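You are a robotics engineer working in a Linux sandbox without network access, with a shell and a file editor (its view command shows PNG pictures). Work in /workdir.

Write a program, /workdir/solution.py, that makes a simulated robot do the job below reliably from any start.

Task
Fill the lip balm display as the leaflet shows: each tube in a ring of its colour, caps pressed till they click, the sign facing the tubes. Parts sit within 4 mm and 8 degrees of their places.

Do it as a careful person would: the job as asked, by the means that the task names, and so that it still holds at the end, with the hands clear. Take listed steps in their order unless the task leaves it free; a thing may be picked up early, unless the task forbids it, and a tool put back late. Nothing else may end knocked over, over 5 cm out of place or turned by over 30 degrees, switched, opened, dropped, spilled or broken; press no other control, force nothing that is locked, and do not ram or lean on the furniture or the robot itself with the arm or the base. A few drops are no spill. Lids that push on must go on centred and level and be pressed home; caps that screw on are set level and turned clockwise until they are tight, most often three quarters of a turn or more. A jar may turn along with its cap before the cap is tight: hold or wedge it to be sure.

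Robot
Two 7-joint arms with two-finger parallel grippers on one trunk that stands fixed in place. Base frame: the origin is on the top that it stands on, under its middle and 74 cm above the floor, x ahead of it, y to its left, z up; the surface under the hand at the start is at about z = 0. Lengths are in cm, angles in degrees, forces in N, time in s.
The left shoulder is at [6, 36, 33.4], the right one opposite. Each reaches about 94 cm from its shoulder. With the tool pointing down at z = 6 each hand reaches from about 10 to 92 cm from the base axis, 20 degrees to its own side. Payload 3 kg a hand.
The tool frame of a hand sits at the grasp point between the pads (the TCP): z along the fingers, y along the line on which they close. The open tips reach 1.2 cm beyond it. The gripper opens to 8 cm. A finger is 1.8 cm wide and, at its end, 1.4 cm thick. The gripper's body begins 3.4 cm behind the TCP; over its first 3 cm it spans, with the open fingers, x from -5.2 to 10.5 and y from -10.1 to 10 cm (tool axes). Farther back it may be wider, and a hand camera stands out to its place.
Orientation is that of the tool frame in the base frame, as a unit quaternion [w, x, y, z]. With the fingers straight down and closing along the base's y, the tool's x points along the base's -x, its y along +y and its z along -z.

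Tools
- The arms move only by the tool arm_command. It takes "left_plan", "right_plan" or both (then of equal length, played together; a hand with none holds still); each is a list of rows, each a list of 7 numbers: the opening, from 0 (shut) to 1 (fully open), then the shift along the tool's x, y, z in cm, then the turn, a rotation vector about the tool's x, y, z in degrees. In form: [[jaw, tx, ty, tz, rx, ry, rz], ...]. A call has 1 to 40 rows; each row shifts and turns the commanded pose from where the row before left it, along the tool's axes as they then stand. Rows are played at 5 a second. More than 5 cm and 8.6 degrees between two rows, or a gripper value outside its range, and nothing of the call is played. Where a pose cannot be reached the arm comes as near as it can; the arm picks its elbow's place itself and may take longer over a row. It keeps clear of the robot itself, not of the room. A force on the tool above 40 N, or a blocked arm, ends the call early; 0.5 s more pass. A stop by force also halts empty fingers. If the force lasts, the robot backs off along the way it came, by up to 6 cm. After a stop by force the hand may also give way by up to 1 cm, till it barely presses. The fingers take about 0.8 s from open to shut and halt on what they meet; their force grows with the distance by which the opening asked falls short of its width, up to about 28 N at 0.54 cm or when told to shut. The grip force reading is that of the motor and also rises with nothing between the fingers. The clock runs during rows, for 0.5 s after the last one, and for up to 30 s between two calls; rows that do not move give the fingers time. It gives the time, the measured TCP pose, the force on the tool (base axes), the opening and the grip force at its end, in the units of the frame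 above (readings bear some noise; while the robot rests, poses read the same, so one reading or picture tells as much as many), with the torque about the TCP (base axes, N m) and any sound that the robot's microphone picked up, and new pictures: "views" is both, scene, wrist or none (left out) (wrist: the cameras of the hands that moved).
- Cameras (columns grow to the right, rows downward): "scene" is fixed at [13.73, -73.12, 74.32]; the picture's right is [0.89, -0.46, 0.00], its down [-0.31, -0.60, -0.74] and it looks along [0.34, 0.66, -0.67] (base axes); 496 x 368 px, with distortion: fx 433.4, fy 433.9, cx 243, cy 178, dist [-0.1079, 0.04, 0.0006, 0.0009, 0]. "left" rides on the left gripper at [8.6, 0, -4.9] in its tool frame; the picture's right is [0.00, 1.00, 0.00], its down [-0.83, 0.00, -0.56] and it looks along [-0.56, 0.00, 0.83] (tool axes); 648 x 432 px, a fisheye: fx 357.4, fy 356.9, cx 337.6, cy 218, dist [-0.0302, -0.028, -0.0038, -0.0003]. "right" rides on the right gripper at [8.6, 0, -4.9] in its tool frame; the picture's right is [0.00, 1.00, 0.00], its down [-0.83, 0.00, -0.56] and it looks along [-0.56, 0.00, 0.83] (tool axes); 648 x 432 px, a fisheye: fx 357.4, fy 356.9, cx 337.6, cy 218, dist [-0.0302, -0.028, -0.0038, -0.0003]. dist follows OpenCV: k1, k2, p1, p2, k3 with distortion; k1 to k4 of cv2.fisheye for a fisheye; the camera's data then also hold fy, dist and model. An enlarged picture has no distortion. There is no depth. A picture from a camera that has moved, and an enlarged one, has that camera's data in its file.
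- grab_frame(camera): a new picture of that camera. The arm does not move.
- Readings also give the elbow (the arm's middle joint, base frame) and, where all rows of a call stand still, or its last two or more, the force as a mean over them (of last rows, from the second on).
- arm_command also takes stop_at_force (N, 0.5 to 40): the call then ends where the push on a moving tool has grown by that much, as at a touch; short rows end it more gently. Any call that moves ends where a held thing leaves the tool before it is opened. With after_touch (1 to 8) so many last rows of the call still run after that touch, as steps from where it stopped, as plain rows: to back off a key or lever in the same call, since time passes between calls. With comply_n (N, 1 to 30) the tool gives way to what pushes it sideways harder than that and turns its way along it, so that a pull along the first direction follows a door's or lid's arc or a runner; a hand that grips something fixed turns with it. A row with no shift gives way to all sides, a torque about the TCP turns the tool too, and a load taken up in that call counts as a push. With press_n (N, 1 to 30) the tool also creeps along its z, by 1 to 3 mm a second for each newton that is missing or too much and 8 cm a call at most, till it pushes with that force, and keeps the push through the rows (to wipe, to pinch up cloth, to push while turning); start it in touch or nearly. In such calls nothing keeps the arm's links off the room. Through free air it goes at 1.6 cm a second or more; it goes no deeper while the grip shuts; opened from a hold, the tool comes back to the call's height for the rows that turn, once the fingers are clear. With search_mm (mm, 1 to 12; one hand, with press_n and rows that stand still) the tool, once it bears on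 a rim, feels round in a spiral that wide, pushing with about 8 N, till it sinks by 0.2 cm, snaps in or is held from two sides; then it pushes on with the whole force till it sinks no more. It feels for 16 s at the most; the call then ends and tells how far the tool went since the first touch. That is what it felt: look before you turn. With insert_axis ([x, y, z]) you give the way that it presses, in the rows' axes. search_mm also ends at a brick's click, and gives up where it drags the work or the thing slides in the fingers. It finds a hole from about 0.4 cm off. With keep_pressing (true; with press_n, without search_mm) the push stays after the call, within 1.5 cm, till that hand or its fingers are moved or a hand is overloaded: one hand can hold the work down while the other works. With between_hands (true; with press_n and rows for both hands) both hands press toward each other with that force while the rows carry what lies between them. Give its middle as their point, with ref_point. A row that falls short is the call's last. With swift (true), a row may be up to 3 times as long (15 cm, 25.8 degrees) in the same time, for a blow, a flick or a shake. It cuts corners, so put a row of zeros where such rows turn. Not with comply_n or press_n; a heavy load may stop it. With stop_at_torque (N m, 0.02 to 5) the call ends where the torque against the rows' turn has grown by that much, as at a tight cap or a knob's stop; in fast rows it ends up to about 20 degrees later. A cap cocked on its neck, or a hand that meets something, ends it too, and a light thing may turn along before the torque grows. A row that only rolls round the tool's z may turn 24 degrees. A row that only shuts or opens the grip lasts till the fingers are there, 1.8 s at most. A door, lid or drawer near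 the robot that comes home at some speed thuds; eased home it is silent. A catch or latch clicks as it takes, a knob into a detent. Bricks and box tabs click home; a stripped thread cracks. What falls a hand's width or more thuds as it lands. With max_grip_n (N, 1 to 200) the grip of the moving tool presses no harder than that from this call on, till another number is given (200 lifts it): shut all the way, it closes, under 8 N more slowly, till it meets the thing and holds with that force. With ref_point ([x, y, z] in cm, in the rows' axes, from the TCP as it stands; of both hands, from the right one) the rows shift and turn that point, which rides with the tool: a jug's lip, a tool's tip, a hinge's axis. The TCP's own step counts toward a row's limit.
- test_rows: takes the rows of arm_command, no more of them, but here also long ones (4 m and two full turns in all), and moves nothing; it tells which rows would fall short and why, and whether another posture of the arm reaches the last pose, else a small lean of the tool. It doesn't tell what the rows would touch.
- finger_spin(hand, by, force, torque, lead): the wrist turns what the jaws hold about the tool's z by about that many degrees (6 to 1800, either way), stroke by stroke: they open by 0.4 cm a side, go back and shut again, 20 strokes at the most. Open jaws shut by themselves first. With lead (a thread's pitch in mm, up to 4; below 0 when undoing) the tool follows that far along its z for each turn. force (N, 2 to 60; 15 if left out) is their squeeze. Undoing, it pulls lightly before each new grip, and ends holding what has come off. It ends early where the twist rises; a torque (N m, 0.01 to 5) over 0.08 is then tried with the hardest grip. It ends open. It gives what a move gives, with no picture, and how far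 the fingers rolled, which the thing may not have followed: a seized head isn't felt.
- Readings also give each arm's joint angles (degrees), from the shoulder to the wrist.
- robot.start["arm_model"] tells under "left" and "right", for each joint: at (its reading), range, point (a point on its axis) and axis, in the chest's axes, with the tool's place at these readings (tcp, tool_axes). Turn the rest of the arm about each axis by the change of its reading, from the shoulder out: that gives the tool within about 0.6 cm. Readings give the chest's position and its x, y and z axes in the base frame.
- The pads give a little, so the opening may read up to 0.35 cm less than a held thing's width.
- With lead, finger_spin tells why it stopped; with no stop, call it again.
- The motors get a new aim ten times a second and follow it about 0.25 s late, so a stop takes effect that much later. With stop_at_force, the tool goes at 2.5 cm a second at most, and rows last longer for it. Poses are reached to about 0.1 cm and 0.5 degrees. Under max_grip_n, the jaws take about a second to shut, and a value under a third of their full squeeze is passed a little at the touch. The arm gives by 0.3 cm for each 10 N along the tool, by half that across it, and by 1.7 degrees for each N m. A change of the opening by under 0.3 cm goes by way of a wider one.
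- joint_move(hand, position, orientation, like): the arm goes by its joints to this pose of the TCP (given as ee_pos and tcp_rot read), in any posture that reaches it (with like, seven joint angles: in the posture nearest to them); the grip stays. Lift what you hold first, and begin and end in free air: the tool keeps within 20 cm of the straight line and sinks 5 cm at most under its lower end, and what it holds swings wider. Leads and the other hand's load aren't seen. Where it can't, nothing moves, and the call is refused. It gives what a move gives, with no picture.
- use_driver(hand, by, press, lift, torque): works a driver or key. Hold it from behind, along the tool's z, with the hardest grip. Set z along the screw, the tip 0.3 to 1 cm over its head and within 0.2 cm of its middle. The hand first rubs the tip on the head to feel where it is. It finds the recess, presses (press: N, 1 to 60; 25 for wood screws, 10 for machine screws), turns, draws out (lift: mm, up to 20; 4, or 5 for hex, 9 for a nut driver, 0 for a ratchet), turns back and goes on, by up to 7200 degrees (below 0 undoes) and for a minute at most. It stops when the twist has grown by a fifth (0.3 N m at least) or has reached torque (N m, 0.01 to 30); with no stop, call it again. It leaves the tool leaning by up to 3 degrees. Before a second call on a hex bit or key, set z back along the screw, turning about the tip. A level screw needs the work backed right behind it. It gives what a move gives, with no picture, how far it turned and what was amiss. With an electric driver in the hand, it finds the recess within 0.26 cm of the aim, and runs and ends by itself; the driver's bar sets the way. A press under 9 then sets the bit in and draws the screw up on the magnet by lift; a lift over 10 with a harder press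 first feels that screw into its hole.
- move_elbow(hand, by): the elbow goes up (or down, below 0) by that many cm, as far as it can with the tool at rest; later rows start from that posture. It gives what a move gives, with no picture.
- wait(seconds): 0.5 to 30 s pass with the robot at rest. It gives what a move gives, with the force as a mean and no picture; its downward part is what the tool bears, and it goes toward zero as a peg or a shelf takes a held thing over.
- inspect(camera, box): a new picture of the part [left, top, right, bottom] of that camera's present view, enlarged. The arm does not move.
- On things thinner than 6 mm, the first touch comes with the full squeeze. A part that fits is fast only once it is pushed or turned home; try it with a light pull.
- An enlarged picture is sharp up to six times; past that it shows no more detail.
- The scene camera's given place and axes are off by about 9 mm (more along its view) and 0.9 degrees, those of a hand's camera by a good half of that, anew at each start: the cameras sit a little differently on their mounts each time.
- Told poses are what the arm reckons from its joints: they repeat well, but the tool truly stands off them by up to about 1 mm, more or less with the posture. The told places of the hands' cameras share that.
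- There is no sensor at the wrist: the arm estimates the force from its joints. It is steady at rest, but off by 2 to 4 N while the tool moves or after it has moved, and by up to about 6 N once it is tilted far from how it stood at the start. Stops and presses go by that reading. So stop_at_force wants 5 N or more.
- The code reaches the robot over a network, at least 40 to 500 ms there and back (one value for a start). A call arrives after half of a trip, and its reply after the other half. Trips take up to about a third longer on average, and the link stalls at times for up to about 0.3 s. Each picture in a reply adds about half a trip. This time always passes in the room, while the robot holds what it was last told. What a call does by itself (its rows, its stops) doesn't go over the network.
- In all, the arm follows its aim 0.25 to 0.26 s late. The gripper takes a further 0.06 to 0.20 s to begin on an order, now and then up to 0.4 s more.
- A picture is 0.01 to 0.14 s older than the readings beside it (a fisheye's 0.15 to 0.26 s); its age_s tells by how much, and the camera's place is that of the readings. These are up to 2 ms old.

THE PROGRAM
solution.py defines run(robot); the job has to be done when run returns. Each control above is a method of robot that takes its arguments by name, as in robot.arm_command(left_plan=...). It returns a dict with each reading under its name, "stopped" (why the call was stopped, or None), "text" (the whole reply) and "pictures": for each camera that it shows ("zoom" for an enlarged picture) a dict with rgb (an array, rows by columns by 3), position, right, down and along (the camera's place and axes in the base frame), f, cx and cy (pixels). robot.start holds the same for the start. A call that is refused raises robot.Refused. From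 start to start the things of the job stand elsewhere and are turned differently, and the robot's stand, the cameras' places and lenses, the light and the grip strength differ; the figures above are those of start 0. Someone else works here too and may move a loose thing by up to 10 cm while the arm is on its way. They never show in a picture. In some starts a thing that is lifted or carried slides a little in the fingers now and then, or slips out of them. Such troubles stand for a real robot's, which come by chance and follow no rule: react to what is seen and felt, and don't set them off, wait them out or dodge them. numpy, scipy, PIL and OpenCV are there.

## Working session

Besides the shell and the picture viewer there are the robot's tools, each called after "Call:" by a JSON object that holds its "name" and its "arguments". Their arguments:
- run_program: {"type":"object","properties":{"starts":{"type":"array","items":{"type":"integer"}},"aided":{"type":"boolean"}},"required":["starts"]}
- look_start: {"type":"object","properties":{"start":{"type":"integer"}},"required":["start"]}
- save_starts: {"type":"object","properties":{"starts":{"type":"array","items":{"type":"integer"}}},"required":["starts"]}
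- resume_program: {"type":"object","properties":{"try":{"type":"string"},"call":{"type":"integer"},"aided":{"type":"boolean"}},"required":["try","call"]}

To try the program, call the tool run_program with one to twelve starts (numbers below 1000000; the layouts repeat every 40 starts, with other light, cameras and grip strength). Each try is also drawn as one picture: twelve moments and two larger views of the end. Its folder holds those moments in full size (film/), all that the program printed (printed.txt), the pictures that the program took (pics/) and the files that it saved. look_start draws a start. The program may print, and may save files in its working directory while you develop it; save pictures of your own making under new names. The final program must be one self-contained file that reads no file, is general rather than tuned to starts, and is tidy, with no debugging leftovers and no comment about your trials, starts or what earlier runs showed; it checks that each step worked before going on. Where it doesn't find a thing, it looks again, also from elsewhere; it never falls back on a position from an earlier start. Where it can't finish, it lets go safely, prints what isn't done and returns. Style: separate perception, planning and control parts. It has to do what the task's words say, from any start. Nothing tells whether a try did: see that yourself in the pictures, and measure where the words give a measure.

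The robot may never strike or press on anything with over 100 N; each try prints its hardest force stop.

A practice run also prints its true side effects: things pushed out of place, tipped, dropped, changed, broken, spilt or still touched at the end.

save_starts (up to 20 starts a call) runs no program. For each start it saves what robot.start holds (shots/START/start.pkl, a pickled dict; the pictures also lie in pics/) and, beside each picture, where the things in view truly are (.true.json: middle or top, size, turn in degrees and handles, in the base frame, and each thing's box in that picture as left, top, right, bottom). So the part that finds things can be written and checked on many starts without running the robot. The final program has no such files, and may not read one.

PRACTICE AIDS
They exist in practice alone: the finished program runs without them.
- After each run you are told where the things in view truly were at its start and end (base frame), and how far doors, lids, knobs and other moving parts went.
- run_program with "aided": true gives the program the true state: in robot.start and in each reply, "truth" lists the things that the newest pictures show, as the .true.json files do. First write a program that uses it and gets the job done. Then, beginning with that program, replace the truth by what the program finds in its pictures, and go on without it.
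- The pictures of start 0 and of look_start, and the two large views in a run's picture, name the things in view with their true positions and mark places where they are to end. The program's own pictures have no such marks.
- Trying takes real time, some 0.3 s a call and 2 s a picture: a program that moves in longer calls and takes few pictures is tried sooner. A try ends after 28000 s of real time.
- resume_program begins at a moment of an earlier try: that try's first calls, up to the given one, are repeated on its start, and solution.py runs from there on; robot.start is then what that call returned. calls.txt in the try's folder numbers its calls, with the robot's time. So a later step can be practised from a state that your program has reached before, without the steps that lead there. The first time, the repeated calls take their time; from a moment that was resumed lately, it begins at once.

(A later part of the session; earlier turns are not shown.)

```bash
cd /workdir/dev; wc -l src/*.py; ls /workdir/runs | tail -15; cat src/3_planning.py
```

```text
    17 src/0_head.py
   405 src/1_geometry.py
   667 src/2_perception.py
   588 src/3_planning.py
   728 src/4_control.py
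  2405 total
023_start247
023_start248
023_start266
023_start269
024_start249
024_start252
024_start256
024_start259
024_start260
024_start262
024_start264
024_start265
024_start267
024_start270
x014_start89


# =============================================================================
# Planning
# =============================================================================

LENS = np.array([8.6, 0.0, -4.9])
SIGHT = np.array([-0.56, 0.0, 0.83])
TIGHT, ROOMY = 0.25, 1.3
OVER_PARTS = 6.5
WRIST_RADIUS = 6.5
HOVER = 8.0
RELEASE_SLACK = 0.6
EARLY_RELEASE = 0.9
SIGN_REST = 0.35  # off the slot's middle, so that the sign stands against one wall and cannot topple


class Arm:
    """Kinematics of one arm, from the robot's own description of it."""

    def __init__(self, name, model, chest):
        self.name = name
        self.zero, self.limits = np.array(model["at"]), np.array(model["range"])
        self.points, self.axes = np.array(model["point"]) + chest, unit(np.array(model["axis"]))
        self.tcp, self.tool = np.array(model["tcp"]) + chest, np.array(model["tool_axes"]).T
        self.shoulder = self.points[0]
        self.side, self.sense = np.sign(self.shoulder[1]), np.sign(self.axes[0, 2])
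        self.posture_at = lru_cache(maxsize=None)(self.solve)

    def column(self):
        x, y, z = self.shoulder
        return [Rod(np.array([x, y, 3.0]), UP, 8.0, 3.0), Rod(np.array([x, y, z / 2]), UP, 7.2, z / 2),
                Rod(self.shoulder, UP, 10.0, 7.0)]

    def guard(self):
        """The space round the column that the robot keeps the hands out of."""
        x, y, _ = self.shoulder
        return [Rod(np.array([x, y, 21.2]), UP, 10.15, 17.8), Rod(np.array([x, y, 2.0]), UP, 9.2, 2.0)]

    def forward(self, joints):
        turns = turned(self.axes * (joints - self.zero)[:, None])
        axes, shift, points, directions = np.eye(3), np.zeros(3), [], []
        for turn, point, axis in zip(turns, self.points, self.axes):
            points.append(axes @ point + shift)
            directions.append(axes @ axis)
            axes = axes @ turn
            shift = points[-1] - axes @ point
        return axes @ self.tcp + shift, axes @ self.tool, np.array(points), np.array(directions)

    def polar(self, pose):
        """Radius and azimuth of the wrist about the arm's base, and the yaw from that azimuth."""
        offset = pose.at - 21.0 * pose.axes[:, 2] - self.shoulder
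        azimuth = heading(offset)
        return np.hypot(*offset[:2]), azimuth, wrap(pose.yaw - azimuth, 45.0 * self.sense)

    def guess(self, pose):
        """A quick price for the wrist's twist and stretch; infinite where plainly out of reach."""
        radius, _, twist = self.polar(pose)
        twist = abs(twist - 45.0 * self.sense)
        if not 26.0 < radius < 81.0 or twist > 175.0:
            return np.inf
        return (twist / 200.0) ** 2 + 0.5 * ramp(radius, 34.0, 26.0) + 0.5 * ramp(radius, 70.0, 81.0)

    def solve(self, x, y, z, yaw, pitch):
        pose = Pose(np.array([x, y, z], float), yaw, pitch)
        if not np.isfinite(self.guess(pose)):
            return None
        _, azimuth, twist = self.polar(pose)
        joints = np.array([self.sense * azimuth, 10.0, 0.0, 110.0, 0.0, 60.0, -self.sense * twist])
        low, high = self.limits.T + [[2.0], [-2.0]]
        low[3] = 42.0
        stiffness = np.array([1.0, 1.0, 0.3, 1.0, 1.0, 1.0, 1.0])
        worst = np.inf
        for _ in range(25):
            at, axes, points, directions = self.forward(joints)
            miss = np.r_[pose.at - at, 20.0 * Rotation.from_matrix(pose.axes @ axes.T).as_rotvec()]
            size = np.linalg.norm(miss)
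            if size < 0.1:
                return joints
            if abs(size - worst) < 0.02 * size:
                break
            worst = size
            slopes = np.vstack([np.cross(directions, at - points).T, 20.0 * directions.T]) * stiffness
            step = np.degrees(stiffness * (slopes.T @ np.linalg.solve(slopes @ slopes.T + np.eye(6), miss)))
            joints = np.clip(joints + step * min(1.0, 30.0 / np.abs(step).max()), low, high)
        return None

    def posture(self, pose):
        return self.posture_at(*np.rint(pose.at), round(wrap(pose.yaw)), round(pose.pitch))

    def strain(self, joints):
        """Grows as joints come near their ends or the arm near its full stretch."""
        margins = np.minimum(joints - self.limits[:, 0], self.limits[:, 1] - joints)
        return float(ramp(margins, 30.0, 5.0).sum() + ramp(joints[3], 70.0, 45.0) + abs(joints[2]) / 60.0)

    def wrist_points(self, joints):
        """Middles of balls of WRIST_RADIUS that cover the wrist and the end of the forearm."""
        at, axes, points, directions = self.forward(joints)
        forearm = np.linspace(points[3], points[4], 6)[3:]
        return np.vstack([forearm + 5.0 * directions[5], forearm - 5.0 * directions[5],
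                          at - np.array([[20.0], [25.0]]) * axes[:, 2]])

    def sweep(self, start, goal, step=3.3):
        """Poses from start to goal, about a step apart, on a way that bends round the arm's base."""
        ends = np.array([[*self.polar(p), p.pitch, p.at[2], p.at[0] - 21.0 * p.axes[0, 2]] for p in (start, goal)])
        change = ends[1] - ends[0]
        count = max(norms(goal.at - start.at), np.hypot(change[1] + change[2], change[3]) / 2.4) / step
        poses = []
        for radius, azimuth, twist, pitch, z, ahead in np.linspace(*ends, int(count) + 2)[1:]:
            wrist = self.shoulder + radius * direction(azimuth)
            wrist[0] = min(wrist[0], max(ahead, FAR_LIMIT - 13.0))
            pose = Pose(wrist, azimuth + twist, pitch)
            poses.append(pose.shifted(21.0 * pose.axes[:, 2]).at_height(z))
        return poses

    def drawn_in(self, pose):
        """A pose high up near this one, where the arm has room on all sides."""
        radius, azimuth, twist = self.polar(pose)
        azimuth = self.side * max(self.side * azimuth, -45.0)
        at = self.shoulder + np.clip(radius, 40.0, 50.0) * direction(azimuth)
        return Pose(at, azimuth + twist).at_height(31.0)

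    def aside(self):
        """A pose out of the other arm's way."""
        return Pose(self.shoulder + 40.0 * direction(50.0 * self.side), 50.0 * self.side).at_height(32.0)


def robot_shapes(arms):
    """The arms' columns, and the stand between them."""
    stand = [Rod(2.5 * UP, UP, 5.5, 2.5), Rod(35.0 * UP, UP, 3.0, 35.0),
             Box(np.array([1.5, 0.0, 6.0]), np.eye(3), np.array([7.5, 3.0, 6.0]))]
    return stand + [shape for arm in arms for shape in arm.column()]


@lru_cache(maxsize=None)
def finger_points(gap):
    points = []
    for z in spread(-3.4, 1.2, 0.46):
        half = np.array([np.interp(z, [-2.4, 0.0], [1.1, 0.9]), np.interp(z, [-2.4, 0.0], [1.3, 0.7]), 0.0])
        ring = Box(np.array([0.0, gap / 2 + half[1], z]), np.eye(3), half + [0, 0, 1e-3]).skin(0.45)
        ring = ring[ring[:, 2] > z]
        edge = (np.abs(ring[:, :2] - [0.0, gap / 2 + half[1]]) > half[:2] - 1e-6).any(1)
        points.append(ring if z > 1.1 else ring[edge])
    points = np.vstack(points)
    return np.vstack([points, points * [1, -1, 1]])


@lru_cache(maxsize=None)
def body_points():
    """The hand behind its fingers: palm, side box, camera and its stalk, last link."""
    boxes = (((-2.1, -10.2, -7.0), (2.1, 10.2, -3.4)), ((-3.2, -10.2, -11.0), (3.2, 10.2, -7.0)),
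             ((-5.2, -1.9, -8.4), (-2.1, 1.9, -4.6)), ((7.2, -1.5, -8.6), (9.6, 1.5, -4.9)),
             ((3.0, -1.5, -10.5), (7.2, 1.5, -7.2)))
    shapes = [Box((np.add(a, b)) / 2, np.eye(3), np.subtract(b, a) / 2) for a, b in boxes]
    shapes.append(Box(np.array([9.33, 0.0, -7.0]), about_y(-34.0), np.array([1.4, 1.5, 1.6])))
    shapes.append(Rod(np.array([0.0, 0.0, -16.0]), UP, 5.0, 5.0))
    points = np.vstack([shape.skin(0.7) for shape in shapes])
    return points[np.min([shape.distance(points) for shape in shapes], axis=0) > -1e-3]


def crowding(rooms):
    """The price of having so little room; infinite where it is too little."""
    return np.where(rooms >= TIGHT, 2.0 * ramp(rooms, ROOMY, TIGHT), np.inf)


class Cloud:
    """Points that ride with the tool, in bunches for quick tests of many poses."""

    def __init__(self, points):
        cells = np.unique(np.floor(points / 2.4), axis=0, return_inverse=True)[1].ravel()
        bunches = [points[cells == k] for k in range(cells.max() + 1)]
        size = max(len(bunch) for bunch in bunches)
        self.points = np.array([np.resize(bunch, (size, 3)) for bunch in bunches])
        self.middles = (self.points.max(1) + self.points.min(1)) / 2
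        self.radii = norms(self.points - self.middles[:, None]).max(1)

    def distances(self, poses, shapes, limit):
        """For each pose the distance to the nearest shape, or limit if that is less."""
        at, axes = np.array([p.at for p in poses]), np.array([p.axes for p in poses])
        middles = at[:, None] + self.middles @ axes.transpose(0, 2, 1)
        best = np.full(len(poses), float(limit))
        for shape in shapes:
            if norms(at - shape.centre).min() < shape.span + 22.0:
                rough = shape.distance(middles)
                best = np.minimum(best, (rough + self.radii).min(1))
                k, bunch = np.nonzero((rough - self.radii < best[:, None]) & (best[:, None] > 0.0))
                if len(k):
                    points = at[k, None] + self.points[bunch] @ axes[k].transpose(0, 2, 1)
                    np.minimum.at(best, k, shape.distance(points).min(1))
        return best


@lru_cache(maxsize=None)
def hand_clouds(gap):
    return Cloud(finger_points(gap)), Cloud(body_points())


def in_hand(thing, at, axes):
    return thing.moved(axes.T, -axes.T @ at)


def holding_pose(load, centre, yaw, lean=0.0):
    """The tool pose that has the load's middle at centre, its axis leaning by lean."""
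    axis = FINGERS_DOWN @ load.axis
    pose = Pose(centre, yaw, wrap(lean - np.degrees(np.arctan2(axis[0], axis[2]))))
    return pose.shifted(-pose.axes @ load.centre)


def lowest(shape):
    return float(shape.skin(1.0)[:, 2].min())


def squared(thing, pose):
    """The thing in the tool's frame once the pads have closed on it and squared it."""
    load = in_hand(thing, pose.at, pose.axes)
    if load.kind == "sign":
        return load
    keep = np.array([0, 1, 0]) if abs(load.axis[1]) > 0.8 else np.array([1, 0, 1])
    return replace(load, centre=load.centre * [1, 0, 1], axis=unit(load.axis * keep))


def width_across(load):
    """The width along the closing line of a thing that is given in the tool's frame."""
    if load.kind == "sign":
        return 2 * SIGN_HALF[1]
    along = min(abs(load.axis[1]), 1.0)
    return LENGTH[load.kind] * along + 2 * RADIUS[load.kind] * np.sqrt(1.0 - along ** 2)


@dataclass(eq=False)
class Grasp:
    arm: Arm
    thing: object
    pose: Pose
    gap: float
    cost: float
    entry: np.ndarray = None

    @property
    def load(self):
        return squared(self.thing, self.pose)

    def following(self, thing):
        """The tool's pose for the same hold on the thing where it now is."""
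        if thing.kind == "sign":
            turn = thing.yaw - self.thing.yaw
        else:
            turn = heading(thing.axis) - heading(self.thing.axis) if abs(thing.axis[2]) < 0.9 else 0.0
        at = thing.centre + about_z(turn) @ (self.pose.at - self.thing.centre)
        return Pose(at, self.pose.yaw + wrap(turn), self.pose.pitch).at_height(self.pose.at[2])

    @property
    def above(self):
        """Where the last stretch begins, with the fingers clear of the thing."""
        return self.pose.shifted(self.entry)


@dataclass(eq=False)
class Transfer:
    """A grasp, and the tool's pose when it lets go: in the seat, or on a free spot."""
    grasp: Grasp
    goal: Pose
    cost: float
    seats: bool


class Planner:
    """Chooses grasps, places and ways that are in reach and touch nothing."""

    def __init__(self, arms, scene):
        self.arms, self.scene = arms, scene
        self.guards = [shape for arm in arms for shape in arm.guard()]

    def rooms(self, poses, gap, obstacles, held=None, limit=ROOMY):
        """For each pose the room round the hand; below 0 where it comes too near the floor."""
        fingers, body = hand_clouds(round(gap, 1))
        floors = [Box(-UP * 50.0, np.eye(3), np.array([500.0, 500.0, 50.0]))] + self.scene.trays
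        rooms = np.minimum(fingers.distances(poses, obstacles + self.guards, limit),
                           body.distances(poses, obstacles + self.guards + ([held] if held else []), limit))
        grounded = (fingers.distances(poses, floors, 0.2) < 0.1) | (body.distances(poses, floors, 0.3) < 0.25)
        return np.where(grounded, -1.0, rooms)

    def effort(self, arm, poses):
        """How hard these poses are for the arm, or None where one is out of its reach."""
        others = [s for s in self.scene.large() + [beyond_work()] if norms(s.centre[:2] - arm.shoulder[:2]) > 1.0]
        effort = 0.0
        for pose in poses:
            joints = arm.posture(pose)
            if joints is None:
                return None
            wrist = arm.wrist_points(joints)
            if min(wrist[:, 2].min() - 3.0, *(s.distance(wrist).min() for s in others)) < WRIST_RADIUS:
                return None
            apart = min(norms(wrist - other.shoulder).min() for other in self.arms if other is not arm)
            if apart < 19.0:
                return None
            effort = max(effort, arm.strain(joints) + 1.5 * ramp(apart, 34.0, 21.0) + ramp(apart, 23.0, 19.0))
        return effort

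    def best_in_reach(self, arm, poses, costs, count=2):
        """(cost, index) of the cheapest few poses that the arm reaches, also hovering over them."""
        found = []
        guesses = costs + np.array([arm.guess(pose) for pose in poses])
        for k in np.argsort(guesses):
            if len(found) == count or not np.isfinite(guesses[k]):
                break
            for price, way_out in ((0.0, UP), (1.0, -poses[k].axes[:, 2])):
                effort = self.effort(arm, [poses[k], poses[k].shifted(HOVER * way_out)])
                if effort is not None:
                    found.append((guesses[k] + effort + price, k))
                    break
        return found

    @staticmethod
    def hidden_shares(poses, target, shapes):
        """For each pose, how much of a small target other things hide from the camera."""
        eyes = np.array([pose.at + pose.axes @ LENS for pose in poses])[:, None, None]
        points = (target + np.vstack([np.eye(3), -np.eye(3)]) * 0.8)[:, None]
        rays = points + np.linspace(0.05, 0.9, 24)[:, None] * (eyes - points)
        hidden = np.zeros(rays.shape[:2], bool)
        for shape in shapes:
            if shape.distance(target) < 10.0:
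< truncated lines 345-375 >
...umerate(heights), (0.0, 0.35, -0.35, 0.7)):
                height = max(height, reach_below(pitch) + 0.3)
                touch = LENGTH[thing.kind] - height + pad_depth(pitch, back)
                if touch > 0.38 and not (back < 0.0 and abs(pitch) > 25.0 or back > 0.5 and abs(pitch) < 25.0):
                    price = 0.6 * rank if thing.kind == "tube" else np.interp(touch, [0.4, 1.0, 1.6], [4.0, 0.6, 0.0])
                    price += 8.0 * min(abs(back), 0.45) + abs(pitch - (0.0 if thing.upright else 45.0)) / 15.0
                    pad = thing.centre + (height - LENGTH[thing.kind] / 2) * UP
                    yield price, lambda a=(pad, np.copysign(1.0, pitch) * back, pitch): all_round(*a)
        else:
            skews = [0.0, 15.0, -15.0, 30.0, -30.0] + ([90.0, 75.0, 105.0] if thing.kind == "cap" else [])
            stations = (0.3, -0.7) if thing.kind == "tube" else (0.2,)
            pitches = (0.0, 15.0, -15.0, 25.0, -25.0, -33.0, -37.0, 35.0, 45.0, 50.0)
            floor = lowest(thing.shape)
            for skew, side, pitch, station in product(skews, (0.0, 180.0), pitches, stations):
                endwise = abs(skew) > 45.0
                pad = thing.centre + (0.0 if endwise else station) * thing.axis
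                pad = pad + max(0.0, floor + reach_below(pitch) + 0.2 - pad[2]) * UP
                righting = 0.0 if endwise else pitch if side == 0.0 else -pitch
                price = (min(abs(skew), abs(skew - 90.0)) / 15.0 + endwise + 0.3 * (station < 0)
                         + (abs(righting - 45.0) / 15.0 if righting > 30.0 else 2.5 + abs(pitch) / 30.0))
                yield price, lambda a=(pad, heading(thing.axis) + side + skew, pitch): [around(*a)]

    def grasps(self, thing, poses, price, arms, leeway):
        """The best few of these poses for each arm that touch nothing else and are in reach."""
        arms = [arm for arm in arms if any(np.isfinite(arm.guess(pose)) for pose in poses)]
        if not arms:
            return []
        obstacles = self.scene.obstacles(but=thing, leeway=leeway)
        width = width_across(in_hand(thing, poses[0].at, poses[0].axes))
        gaps = width + np.array([1.6, 0.6 if leeway else 0.8])
        shut = hand_clouds(round(width, 1))[0].distances(poses, obstacles, ROOMY) + 0.1
        costs = np.array([crowding(np.minimum(self.rooms(poses, gap, obstacles, thing.shape), shut)) + extra
                          for gap, extra in zip(gaps, (0.0, 0.5))])
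        cost = price + costs.min(0)
        if thing.kind != "sign" and np.isfinite(cost).any():
            raised = [pose.shifted(3.0 * UP) for pose in poses]
            cost += 2.0 * self.hidden_shares(raised, thing.centre + 0.5 * UP, self.scene.solids(but=thing))
        grasps = [Grasp(arm, thing, poses[k], gaps[costs[:, k].argmin()], total)
                  for arm in arms for total, k in self.best_in_reach(arm, poses, cost)]
        return [grasp for grasp in grasps if self.find_entry(grasp, obstacles)]

    def find_entry(self, grasp, obstacles):
        """Have a grasp come straight down, or on a slant where a column is too near. Tells whether it can."""
        thing, pose = grasp.thing, grasp.pose
        tips = (pose.at + finger_points(round(grasp.gap, 1)) @ pose.axes.T)[:, 2].min()
        rise = thing.shape.skin(1.0)[:, 2].max() - tips + 0.8
        for slant in (0.0, 2.0, 3.5):
            grasp.entry = rise * UP + slant * np.sign(pose.pitch) * direction(pose.yaw)
            way = [pose.shifted(share * grasp.entry) for share in (0.33, 0.67, 1.0)]
            if (self.rooms(way[-1:], grasp.gap, [])[0] > (0.6 if slant < 3.0 else TIGHT)
                    and (not slant or self.rooms(way, grasp.gap, obstacles).min() > TIGHT)
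                    and self.effort(grasp.arm, [grasp.above.shifted(5.0 * UP)]) is not None):
                return True
        return False

    # --- Places ---

    def seatings(self, arm, load, seat, ring, count=2):
        """(cost, pose) for the tool when it lets go of the load in its seat, the best first.

        Where the hand has no room so low, a tube is let go once its foot is in the ring.
        """
        if load.kind == "sign":
            yaws, obstacles = [seat.yaw + 180.0 * (load.axes[0, 0] > 0)], self.scene.obstacles(self.scene.sign)
        else:
            yaws, obstacles = self.scene.block.yaw + np.arange(0.0, 360.0, 10.0), self.scene.obstacles(ring=ring)
        for short in (0.0, EARLY_RELEASE) if load.kind == "tube" else (0.0,):
            poses = [holding_pose(load, seat.centre + short * UP, yaw) for yaw in yaws]
            costs = crowding(self.rooms(poses, width_across(load) + RELEASE_SLACK, obstacles)) + 5.0 * short
            if load.kind != "sign":
                costs += 3.0 * self.hidden_shares([pose.shifted(4.0 * UP) for pose in poses],
                                                  seat.foot + (HOLE_DEPTH + 0.85) * UP,
                                                  self.scene.large() + self.scene.fitted(ring))
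            found = sorted(self.best_in_reach(arm, poses, costs, count))
            if found:
                return [(cost, poses[k]) for cost, k in found]
        return []

    def free_spots(self, thing):
        """Open places on the bare table that both arms reach, the best first."""
        spots = lattice(np.arange(18.0, 55.0, 2.0), np.arange(-30.0, 31.0, 2.0), [1.0])
        obstacles = self.scene.obstacles(but=thing) + self.scene.trays
        room = np.min([shape.distance(spots) for shape in obstacles], axis=0)
        tall = np.min([shape.distance(spots + 6.0 * UP) for shape in obstacles], axis=0)
        radii = np.array([norms(spots[:, :2] - arm.shoulder[:2]) for arm in self.arms])
        awkward = (ramp(radii, 36.0, 28.0) + ramp(radii, 66.0, 76.0)).sum(0)
        away = norms(spots - thing.centre)
        merit = np.minimum(room, 6.0) + 0.5 * np.minimum(tall, 12.0) - 4.0 * awkward - 0.03 * away
        chosen = []
        for k in np.argsort(-merit):
            if len(chosen) < 8 and room[k] > 2.0 and all(norms(spots[k] - c) > 4.0 for c in chosen):
                chosen.append(spots[k])
        return [spot * [1, 1, 0] for spot in chosen]

    def set_down(self, arm, load, thing):
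        """A pose that stands the load up on a free spot, else one that lays it there."""
        obstacles = self.scene.obstacles(but=thing)
        level = holding_pose(load, np.zeros(3), 0.0).pitch
        if abs(load.axis[1]) > 0.8:
            leans = [-level]
        else:
            leans = [-np.sign(level) * a for a in ((0.0, 4.0) if load.kind == "tube" else (0.0, 6.0, 12.0, 18.0))]
            leans += sorted((90.0, -90.0, 70.0, -70.0, 110.0, -110.0),
                            key=lambda a: abs(wrap(level + a)) + 1.1 * abs(abs(a) - 90.0))
        spots, cargo = self.free_spots(thing), Cloud(load.shape.skin(0.7))
        for lean in leans:
            lying = abs(lean) > 45.0 or abs(load.axis[1]) > 0.8
            model = holding_pose(load, np.zeros(3), 0.0, lean)
            models = [model.shifted((fall - lowest(load.moved(model.axes, model.at).shape)) * UP)
                      for fall in ((0.0, 0.3, 0.6, 0.9) if lying else (0.0,))]
            model = next((m for m in models if self.rooms([m.shifted([-99.0, 0.0, 0.0])], 3.0, [])[0] >= 0), None)
            if model is None or not -50.0 < model.pitch < 65.0:
                continue
            for spot in spots:
                poses = [Pose(spot + about_z(yaw) @ model.at, yaw, model.pitch) for yaw in np.arange(0.0, 360.0, 20.0)]
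                rooms = np.minimum(self.rooms(poses, 3.2, obstacles, limit=2.0), cargo.distances(poses, obstacles, 2.0))
                costs = crowding(rooms - 0.5)
                if lying:
                    costs += [self.righting_cost(load.moved(p.axes, p.at), obstacles) if np.isfinite(cost) else 0.0
                              for p, cost in zip(poses, costs)]
                for _, k in sorted(self.best_in_reach(arm, poses, costs)):
                    return poses[k]
        return None

    def righting_cost(self, part, obstacles):
        """How hard it will be to take a lying part so that it can be stood up."""
        pose = Pose(part.centre + 0.9 * UP, heading(part.axis), 45.0)
        efforts = [self.effort(arm, [pose, pose.shifted(HOVER * UP)]) for arm in self.arms]
        effort = min((effort for effort in efforts if effort is not None), default=np.inf)
        return min(effort + crowding(self.rooms([pose], 3.2, obstacles))[0], 6.0)

    def transfers(self, things, seat, ring, refused):
        """Ways to get one of the things into the seat, or else to a better spot, the best first."""
        styles = sorted(((price, thing, poses) for thing in things for price, poses in self.styles(thing)),
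                        key=lambda style: style[0])
        seatings = {}

        def straight(price, thing, poses, leeway):
            if not (thing.kind == "sign" or thing.upright and price < 2.2):
                return []
            poses = poses()
            load = squared(thing, poses[0])
            key = tuple(np.round([*load.centre, *load.axis, poses[0].yaw], 1))
            if key not in seatings:
                seatings[key] = {arm: self.seatings(arm, load, seat, ring) for arm in self.arms}
            able = [arm for arm in self.arms if seatings[key][arm]]
            return [Transfer(grasp, goal, grasp.cost + cost, True)
                    for grasp in self.grasps(thing, poses, price, able, leeway)
                    for cost, goal in seatings[key][grasp.arm][:1]]

        def by_a_free_spot(price, thing, poses, leeway):
            grasps = sorted(self.grasps(thing, poses(), price, self.arms, leeway), key=lambda grasp: grasp.cost)
            goals = [self.set_down(grasp.arm, grasp.load, thing) for grasp in grasps]
            return [Transfer(grasp, goal, grasp.cost, False) for grasp, goal in zip(grasps, goals) if goal]

        for leeway, way in product((0.0, 0.25, 0.7), (straight,) if seat.kind == "sign" else (straight, by_a_free_spot)):
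            found, enough = [], np.inf
            for style in styles:
                if style[0] > enough:
                    break
                found += [transfer for transfer in way(*style, leeway) if not refused(transfer)]
                if found:
                    enough = min(enough, style[0] + min(1.0, min(t.grasp.cost for t in found) - style[0]) - 0.2)
            if found:
                return sorted(found, key=lambda transfer: transfer.cost)
        return []

    # --- Ways ---

    def arch(self, arm, start, goal, gap, load, berth):
        """Legs from start to goal: up, across at the least safe height, and down."""
        clouds, obstacles = hand_clouds(round(gap, 1)), self.scene.obstacles()
        pairs = [(cloud, obstacles + self.guards) for cloud in clouds]
        pairs += [(Cloud(load.shape.skin(0.7)), obstacles)] if load else []
        short = norms((goal.at - start.at)[:2]) < 8.0 and abs(wrap(goal.yaw - start.yaw)) < 12.0
        below = [Box(-UP * 50.0, np.eye(3), np.array([500.0, 500.0, 50.0 + (2.0 if short else OVER_PARTS)]))]
        if not short:
            below += [Yielding(shape, -berth) for shape in self.scene.fitted() + self.scene.small()]
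            below += [Yielding(self.scene.sign.shape, -2.0 * berth)] if self.scene.sign else []
        for height in np.arange(min(start.at[2], goal.at[2]), 36.0, 1.5):
            first, last = (pose.at_height(max(height, pose.at[2])) for pose in (start, goal))
            needed = [min(1.2, 0.8 * cloud.distances([first, last], shapes, 1.5).min()) for cloud, shapes in pairs]
            if min(needed) > (0.3 if berth else 0.18) and all(
                    cloud.distances(arm.sweep(first, last, step), shapes + below, 1.3).min() > room
                    for step in (3.3, 0.6) for (cloud, shapes), room in zip(pairs, needed)):
                return [[first], arm.sweep(first, last), [goal]]
        return None

    def route(self, arm, start, goal, gap, load):
        """Legs from start to goal, if need be by way of poses high up and drawn in."""
        first, last = arm.drawn_in(start), arm.drawn_in(goal)
        for berth in (1.5, 0.0):
            legs = self.arch(arm, start, goal, gap, load, berth)
            if legs:
                return legs
            away, back = (self.arch(arm, *ends, gap, load, berth) for ends in ((start, first), (last, goal)))
            if away and back:
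                return away + [arm.sweep(first, last)] + back
        return None

    def shows(self, pose, thing):
        """Whether the camera has a small thing in its picture from this pose, with nothing before it."""
        framed = angle_between((thing.centre - pose.at) @ pose.axes - LENS, SIGHT) < 29.0
        return framed and self.hidden_shares([pose], thing.centre + 0.5 * UP, self.scene.solids(but=thing))[0] < 0.4

    def lookout(self, grasp):
        """A pose above a grasp from which the camera looks steeply down on the thing, or None."""
        if grasp.thing.kind == "sign":
            return grasp.pose.shifted(HOVER * UP)
        lean = ramp(grasp.pose.pitch, 25.0, 0.0)
        poses = [grasp.pose.shifted(rise * UP + lean * back * direction(grasp.pose.yaw))
                 for back, rise in product((5.0, 2.5, 0.0), (7.0, 9.0, 12.0))]
        rooms = self.rooms(poses, grasp.gap, self.scene.obstacles())
        return next((pose for pose, room in zip(poses, rooms) if room >= ROOMY and self.shows(pose, grasp.thing)
                     and self.effort(grasp.arm, [pose]) is not None), None)

    @staticmethod
    def aimed(target, yaw, pitch, distance):
        """The tool pose whose camera looks at target from that distance."""
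        pose = Pose(target, yaw, pitch)
        return pose.shifted(-pose.axes @ (LENS + distance * SIGHT))

    def viewpoints(self, arm, target, distances, count, yaws=range(0, 360, 20), pitches=(0.0, 20.0, -20.0)):
        """Poses with a free view of target, each as unlike those before it as the arm allows."""
        poses = [self.aimed(target, *way) for way in product(yaws, pitches, distances)]
        rooms = self.rooms(poses, 8.0, self.scene.obstacles(), limit=2.5)
        hidden = self.hidden_shares(poses, target, [s for s in self.scene.large() if s.distance(target) > 0.85])
        rated = [(self.effort(arm, [pose]), pose) for pose, fit in zip(poses, (rooms > 2.0) & (hidden < 0.4)) if fit]
        rated = sorted(((effort + (pose.pitch < -18.0), pose) for effort, pose in rated if effort is not None),
                       key=lambda pair: pair[0])
        poses = [pose for k, (effort, pose) in enumerate(rated) if effort < 0.8 or k < count]
        chosen = poses[:1]
        while len(chosen) < min(count, len(poses)):
            chosen.append(max(poses, key=lambda p: min(
                np.linalg.norm(p.axes - c.axes) + 0.02 * norms(p.at - c.at) for c in chosen)))
        return chosen
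```

```bash
cd /workdir/dev; sed -n 343,378p src/3_planning.py; sed -n 1,380p src/4_control.py
```

```text
        def all_round(pad, off, pitch):
            return [around(pad + off * direction(yaw), yaw, pitch) for yaw in np.arange(0.0, 360.0, 10.0)]

        if thing.kind == "sign":
            for depth, yaw, pitch in product((2.5, 1.6), (0.0, 180.0), (0.0, 10.0, -10.0, 20.0, -20.0)):
                pad = thing.centre + (SIGN_HALF[2] - depth) * thing.axis
                yield abs(pitch) / 10.0 + 2.5 - depth, lambda a=(pad, thing.yaw + yaw, pitch): [around(*a)]
        elif abs(thing.axis[2]) > 0.9:
            heights = (3.9, 4.35, 2.9) if thing.kind == "tube" else (1.4, 1.7, 2.0, 2.3, 2.6)
            pitches = (0.0, 10.0, 20.0, 30.0, 40.0, 50.0, 55.0, 58.0, 60.0, -10.0, -20.0, -30.0, -35.0, -40.0, -45.0)
            for pitch, (rank, height), back in product(pitches, enumerate(heights), (0.0, 0.35, -0.35, 0.7)):
                height = max(height, reach_below(pitch) + 0.3)
                touch = LENGTH[thing.kind] - height + pad_depth(pitch, back)
                if touch > 0.38 and not (back < 0.0 and abs(pitch) > 25.0 or back > 0.5 and abs(pitch) < 25.0):
                    price = 0.6 * rank if thing.kind == "tube" else np.interp(touch, [0.4, 1.0, 1.6], [4.0, 0.6, 0.0])
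                    price += 8.0 * min(abs(back), 0.45) + abs(pitch - (0.0 if thing.upright else 45.0)) / 15.0
                    pad = thing.centre + (height - LENGTH[thing.kind] / 2) * UP
                    yield price, lambda a=(pad, np.copysign(1.0, pitch) * back, pitch): all_round(*a)
        else:
            skews = [0.0, 15.0, -15.0, 30.0, -30.0] + ([90.0, 75.0, 105.0] if thing.kind == "cap" else [])
            stations = (0.3, -0.7) if thing.kind == "tube" else (0.2,)
            pitches = (0.0, 15.0, -15.0, 25.0, -25.0, -33.0, -37.0, 35.0, 45.0, 50.0)
            floor = lowest(thing.shape)
            for skew, side, pitch, station in product(skews, (0.0, 180.0), pitches, stations):
                endwise = abs(skew) > 45.0
                pad = thing.centre + (0.0 if endwise else station) * thing.axis
                pad = pad + max(0.0, floor + reach_below(pitch) + 0.2 - pad[2]) * UP
                righting = 0.0 if endwise else pitch if side == 0.0 else -pitch
                price = (min(abs(skew), abs(skew - 90.0)) / 15.0 + endwise + 0.3 * (station < 0)
                         + (abs(righting - 45.0) / 15.0 if righting > 30.0 else 2.5 + abs(pitch) / 30.0))
                yield price, lambda a=(pad, heading(thing.axis) + side + skew, pitch): [around(*a)]

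    def grasps(self, thing, poses, price, arms, leeway):
        """The best few of these poses for each arm that touch nothing else and are in reach."""
        arms = [arm for arm in arms if any(np.isfinite(arm.guess(pose)) for pose in poses)]
        if not arms:


# =============================================================================
# Control
# =============================================================================

class Trouble(Exception):
    """A step did not go as planned."""


class Surprise(Trouble):
    """A trouble after which things may no longer be where they were seen."""


class Stuck(Trouble):
    """An arm did not get where it was sent."""


class Hand:
    """Moves one arm and takes its camera's pictures."""

    def __init__(self, robot, name):
        self.robot, self.name = robot, name
        self.arm = Arm(name, robot.start["arm_model"][name], np.array(robot.start["chest position"]))
        self.camera = Camera()
        self.reading = robot.start
        self.opening = 8.0
        self.load = None
        self.parked = self.clicked = False
        self.first_view = self.view(robot.start["pictures"][name])

    @property
    def at(self):
        return np.array(self.reading[f"{self.name}_ee_pos"])

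    @property
    def axes(self):
        w, x, y, z = self.reading[f"{self.name}_tcp_rot"]
        return Rotation.from_quat([x, y, z, w]).as_matrix()

    @property
    def gap(self):
        return self.reading[f"{self.name}_finger_gap"]

    @property
    def force(self):
        return np.array(self.reading[f"{self.name}_ft_force"])

    @property
    def joints(self):
        return np.array(self.reading[f"{self.name}_joint angles"])

    @property
    def pose(self):
        yaw = heading(self.axes[:, 1]) - 90.0
        fingers = self.axes[:, 2] @ about_z(yaw)
        return Pose(self.at, yaw, float(np.degrees(np.arctan2(-fingers[0], -fingers[2]))))

    @property
    def held(self):
        """The load in the base frame."""
        return self.load.moved(self.axes, self.at)

    def rows(self, poses, step, turn=8.3):
        """Rows from where the tool is through the poses."""
        rows, at, axes = [], self.at, self.axes
        for pose in poses:
            spin = Rotation.from_matrix(axes.T @ pose.axes).as_rotvec(degrees=True)
            count = int(max(norms(pose.at - at) / step, norms(spin) / turn)) + 1
            for _ in range(count):
                rows.append([self.opening / 8.0, *((pose.at - at) @ axes / count), *(spin / count)])
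                axes = axes @ turned(spin / count)
            at = pose.at
        return [[float(value) for value in row] for row in rows]

    def still(self, count):
        return [[self.opening / 8.0, 0.0, 0.0, 0.0, 0.0, 0.0, 0.0]] * count

    def play(self, rows, **options):
        """Play rows. Gives the reason if they were stopped."""
        self.parked = False
        for first in range(0, len(rows), 40):
            self.reading = self.robot.arm_command(**{f"{self.name}_plan": rows[first:first + 40]},
                                                  views="none", **options)
            self.clicked |= "snap" in self.reading["text"]
            if self.reading["stopped"]:
                break
        if self.load and self.gap < 0.5 * width_across(self.load):
            name, self.load = self.load.name, None
            raise Surprise(f"the {name} slipped from the fingers")
        return self.reading["stopped"]

    def go(self, *poses, step=4.6):
        """Move through free air, and make sure that the tool got there."""
        for way in (poses, poses[-1:]):
            stopped = self.play(self.rows(way, step) + self.still(2))
            if stopped:
                raise Surprise(f"the {self.name} arm was {stopped}")
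            miss = norms(self.at - poses[-1].at)
            if miss < 0.5 and np.abs(self.axes - poses[-1].axes).max() < 0.05:
                return
            if miss > 3.0:
                break
        raise Stuck(f"the {self.name} arm fell short")

    def lower(self, pose, force, step=0.2):
        """Go gently to a pose, or till something pushes back. Tells whether it did."""
        return bool(self.play(self.rows([pose], step) + self.still(1), stop_at_force=force))

    def nudge(self, rise, step=0.2):
        """Raise the commanded pose straight up, whatever the tool bears."""
        count = int(abs(rise) / step) + 1
        shift = [float(value) for value in self.axes[2] * rise / count]
        return bool(self.play([[self.opening / 8.0, *shift, 0.0, 0.0, 0.0]] * count + self.still(1)))

    def set_opening(self, opening):
        self.opening = float(np.clip(opening, 0.0, 8.0))
        self.play(self.still(2))

    def let_go(self):
        self.load = None
        self.set_opening(self.gap + RELEASE_SLACK + 0.1)

    def press(self):
        """Push straight down, a little harder each time, till something clicks. Then ease off."""
        level, rest, pressed = self.at[2], self.force[2], 0.0
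        for depth in (0.9, 0.25, 0.25, 0.25):
            if self.clicked or self.force[2] - rest > 26.0:
                break
            if self.nudge(-depth):
                return
            pressed += depth
        self.nudge(pressed - (level - self.at[2]), 0.4)

    def reaches(self, poses):
        rows = self.rows(poses, 60.0, 100.0)[:40]
        while norms(np.array(rows)[:, 1:4]).sum() > 390.0 or norms(np.array(rows)[:, 4:]).sum() > 700.0:
            rows.pop()
        return "every row is in reach" in self.robot.test_rows(**{f"{self.name}_plan": rows})["text"]

    def swing(self, pose):
        """Go by the joints to a pose high up, in the arm's plain posture with the elbow up."""
        joints, (x, y, z, w) = self.arm.posture(pose), Rotation.from_matrix(pose.axes).as_quat().tolist()
        if joints is not None:
            with suppress(self.robot.Refused):
                self.reading = self.robot.joint_move(hand=self.name, position=pose.at.tolist(),
                                                     orientation=[w, x, y, z], like=joints.tolist())

    def view(self, picture):
        return View(picture, self.camera, self.at, self.axes, self.gap)

    def look(self, target=None, radius=None):
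        """The whole picture, or an enlarged one of radius round target."""
        if target is None:
            return self.view(self.robot.grab_frame(camera=self.name)["pictures"][self.name])
        first = self.first_view
        local = (target - self.at) @ self.axes
        middle = first.project(first.tool_at + first.tool_axes @ local)
        half = int(np.clip(first.focal[0] * radius / norms(local - LENS), 54, 214))
        column, row = np.clip(middle, half, np.array(first.size[::-1]) - half).astype(int)
        box = [int(v) for v in (column - half, row - half, column + half, row + half)]
        return self.view(self.robot.inspect(camera=self.name, box=box)["pictures"]["zoom"])


class Mover:
    """Takes the hands about the table, one at a time, and has them look."""
    SURVEY = [(53.0, 14.0, -90.0), (38.0, 14.0, 0.0), (24.0, 14.0, 0.0),
              (24.0, 42.0, 0.0), (38.0, 42.0, 0.0), (53.0, 42.0, -90.0)]

    def __init__(self, hands, planner):
        self.hands, self.planner = hands, planner
        self.survey_shifts = cycle((0.0, -7.0, 6.0))

    def travel(self, hand, goal):
        legs = self.planner.route(hand.arm, hand.pose, goal, max(hand.opening, hand.gap), hand.load)
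        if legs is None:
            raise Trouble("there is no free way")
        for leg in legs:
            if len(leg) > 1 or norms(leg[0].at - hand.at) > 0.3 or np.abs(leg[0].axes - hand.axes).max() > 0.03:
                hand.go(*leg, step=1.5 if leg[-1].at[2] < hand.at[2] and len(leg) < 3 else 4.6)

    def can_visit(self, hand, *visits):
        """Whether the arm gets from where it is through each visit: a list of poses that begins in the open."""
        poses = [hand.pose]
        for visit in visits:
            legs = self.planner.route(hand.arm, poses[-1], visit[0], 3.0, hand.load)
            if legs is None:
                return False
            poses += [pose for leg in legs for pose in leg[(len(leg) - 1) % 4::4]] + visit[1:]
        return hand.reaches(poses[1:])

    def draw_in(self, hand):
        if hand.at[2] < 24.0:
            self.travel(hand, hand.arm.drawn_in(hand.pose))
        else:
            hand.go(hand.arm.drawn_in(hand.pose))

    def fly(self, hand, goal):
        """Go to a pose high over the table, where nothing stands."""
        if hand.at[2] < 29.0 or hand.at[0] > 55.0:
            self.draw_in(hand)
        hand.go(*hand.arm.sweep(hand.pose, goal))

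    def park(self, hand):
        if not hand.parked:
            self.fly(hand, hand.arm.aside())
            hand.parked = True

    def back_off(self, hand, stuck):
        """Get a hand clear of the things after a trouble, and a stuck arm into its plain posture."""
        with suppress(Trouble):
            if hand.at[2] < 16.0:
                hand.nudge(4.0, 1.0)
            if stuck:
                hand.nudge(max(26.0 - hand.at[2], 0.0), 2.0)
                if hand.at[2] > 20.0:
                    hand.swing(hand.arm.drawn_in(hand.pose))

    def take_turn(self, hand):
        """Clear the table for this hand."""
        for other in self.hands:
            if other is not hand:
                self.park(other)
        if abs(hand.joints[2]) > 40.0 and not hand.load:
            self.draw_in(hand)
            hand.swing(hand.pose)

    def by_readiness(self):
        return sorted(self.hands, key=lambda hand: hand.parked)

    def survey(self):
        """Views of the whole table, each time from other places."""
        views, shift = [], next(self.survey_shifts)
        for hand in self.by_readiness():
            self.take_turn(hand)
            side, hand.opening = hand.arm.side, 8.0
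            for x, y, yaw in self.SURVEY[::-1 if hand.parked else 1]:
                pose = Pose(np.array([x, (y + shift) * side, 38.0]), yaw * side, 30.0)
                self.fly(hand, pose.shifted(-pose.axes @ LENS))
                views.append(hand.look())
        return views

    def views_round(self, target, distances, count, radius=None, hand=None, **ways):
        """Views of a place from several sides, enlarged to radius if that is given.

        They are taken by the given hand, else by whichever hand gets there.
        """
        views = []
        for hand in [hand] if hand else self.by_readiness():
            for pose in self.planner.viewpoints(hand.arm, target, distances, count + 4, **ways):
                if len(views) < count:
                    self.take_turn(hand)
                    if self.can_visit(hand, [pose]):
                        self.travel(hand, pose)
                        views.append(hand.look(target, radius) if radius else hand.look())
            if len(views) > 1:
                break
        return views


class Watcher:
    """Keeps the scene true to what the cameras show."""

    def __init__(self, mover, scene):
        self.mover, self.scene = mover, scene

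    def get_to_know(self):
        """Find the block, learn both cameras on it, and then find all else."""
        scene, hands = self.scene, self.mover.hands
        for hand in hands:
            hand.camera.mount = np.zeros(6)
        views = self.mover.survey()
        own = {hand: [view for view in views if view.camera is hand.camera] for hand in hands}
        for hand in hands:
            hand.camera.table_tint = table_tint(own[hand])
        scene.block = find_block(views, scene)
        if scene.block is None:
            raise Trouble("the display is not in sight")
        self.find_fixtures(views)
        for hand in self.mover.by_readiness():
            close = self.mover.views_round(scene.block.place([0.0, -1.0, 3.8]), (21.0, 26.0), 4, 10.0, hand)
            scene.block, support = calibrate(hand.camera, close, own[hand], scene.block)
            if support < 0.75:
                raise Trouble("the pictures of the display do not agree")
        scene.colours = ring_colours(views, scene.block)
        self.find_fixtures(views)
        self.find_loose(views)
        if scene.sign is None:
            raise Trouble("the sign is not in sight")

    def find_fixtures(self, views):
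        scene = self.scene
        scene.leaflet = None
        if not scene.sign_fitted:
            scene.sign = find_sign(views, scene) or scene.sign
            scene.holder = scene.sign.holder() if scene.sign else scene.holder
        scene.leaflet = find_leaflet(views, scene)
        scene.trays = find_trays(views, scene)

    def find_loose(self, views):
        """Find the loose parts. Where one is lacking, look closer at what faintly resembles it."""
        scene = self.scene
        found = find_parts(views, scene)
        scene.loose = scene.likeliest(found)
        scene.clutter = find_clutter(views, scene)
        faint = [part for part in found if part not in scene.loose and part.colour in scene.lacking(scene.loose)]
        for part in sorted(faint, key=lambda part: -part.score)[:3]:
            if part.colour in scene.lacking(scene.loose) and self.look_closer(part.centre):
                scene.clutter = find_clutter(views, scene)

    def find_block_again(self, views):
        scene = self.scene
        block, support = measure_block(views, scene.block, scene.fitted(), rough=True)
        if support < 0.5:
            block = find_block(views, scene)
            if block is None:
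                raise Trouble("the display is not in sight")
            block, _ = measure_block(views, block, replace(scene, block=block).fitted(), rough=True)
        scene.block = block
        if scene.sign_fitted:
            scene.sign = block.sign_seat()

    def look_everywhere(self):
        views = self.mover.survey()
        self.find_block_again(views)
        self.take_stock()
        self.find_fixtures(views)
        self.find_loose(views)

    def look_round(self, place):
        if not self.look_closer(place):
            self.look_everywhere()

    def look_closer(self, place):
        """Find the loose parts near a place anew, keeping those out of sight. Tells whether that could be done."""
        scene = self.scene
        views = self.mover.views_round(place * [1, 1, 0] + UP, (28.0, 33.0), 3)
        if len(views) < 2:
            return False
        found = find_parts(views, scene, place, 13.0)
        kept = [part for part in scene.loose if all(new.shape.distance(part.centre) > 0.5 for new in found)
                and (norms((part.centre - place)[:2]) > 12.0
                     or sum(view.sees(part.centre[None], scene.large())[0] for view in views) < 2)]
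        scene.loose = scene.likeliest(kept + found)
        return True

    def take_stock(self):
        """See which rings hold tubes and caps, how far these are on, and whether the sign stands in its slot."""
        scene = self.scene
        views = self.mover.views_round(scene.block.place([0.0, -1.0, 6.5]), (27.0, 31.0), 3, 11.0)
        self.find_block_again(views)
        for ring in range(len(RINGS)):
            blockers = scene.large() + scene.fitted(ring)
            seeing = [view for view in views if view.sees(scene.seat("cap", ring).centre[None], blockers)[0]]
            if seeing:
                tube, cap = (height_in_seat(seeing, scene.seat(kind, ring), blockers) for kind in ("tube", "cap"))
                scene.note_seen(ring, tube is not None or cap is not None, cap)
        if scene.sign_fitted or scene.sign is None:
            seat = scene.seat("sign")
            scene.sign_fitted = lean_in_slot(views, seat, scene.block.shapes() + scene.fitted()) is not None
            scene.sign = seat if scene.sign_fitted else None

    def lose(self, part):
        self.scene.loose.remove(part)
        self.look_round(part.centre)
        raise Trouble(f"the {part.name} is no longer as it was seen")

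    def check_ends(self, cap):
        """Look at a cap's ends from close by, to tell the closed one from the open one."""
        yaws = heading(cap.axis) + np.add.outer([0.0, 180.0], [0.0, 20.0, -20.0, 40.0, -40.0]).ravel()
        ways = {} if abs(cap.axis[2]) > 0.9 else dict(yaws=yaws, pitches=(-25.0, -12.0))
        views = (self.mover.views_round(cap.centre, (17.0, 21.0), 3, 3.0, **ways)
                 or self.mover.views_round(cap.centre, (24.0, 29.0), 3, 3.0))
        fits = [locate_part([view], cap, self.scene.solids(but=cap)) for view in views]
        votes = [closed_end(view, seen) for view, (seen, support) in zip(views, fits) if support > 0.3]
        if views and not votes:
            self.lose(cap)
        cap.axis, cap.ends_known = cap.axis * (-1.0 if sum(votes) < 0.0 else 1.0), True

    def sight_part(self, hand, grasp):
```

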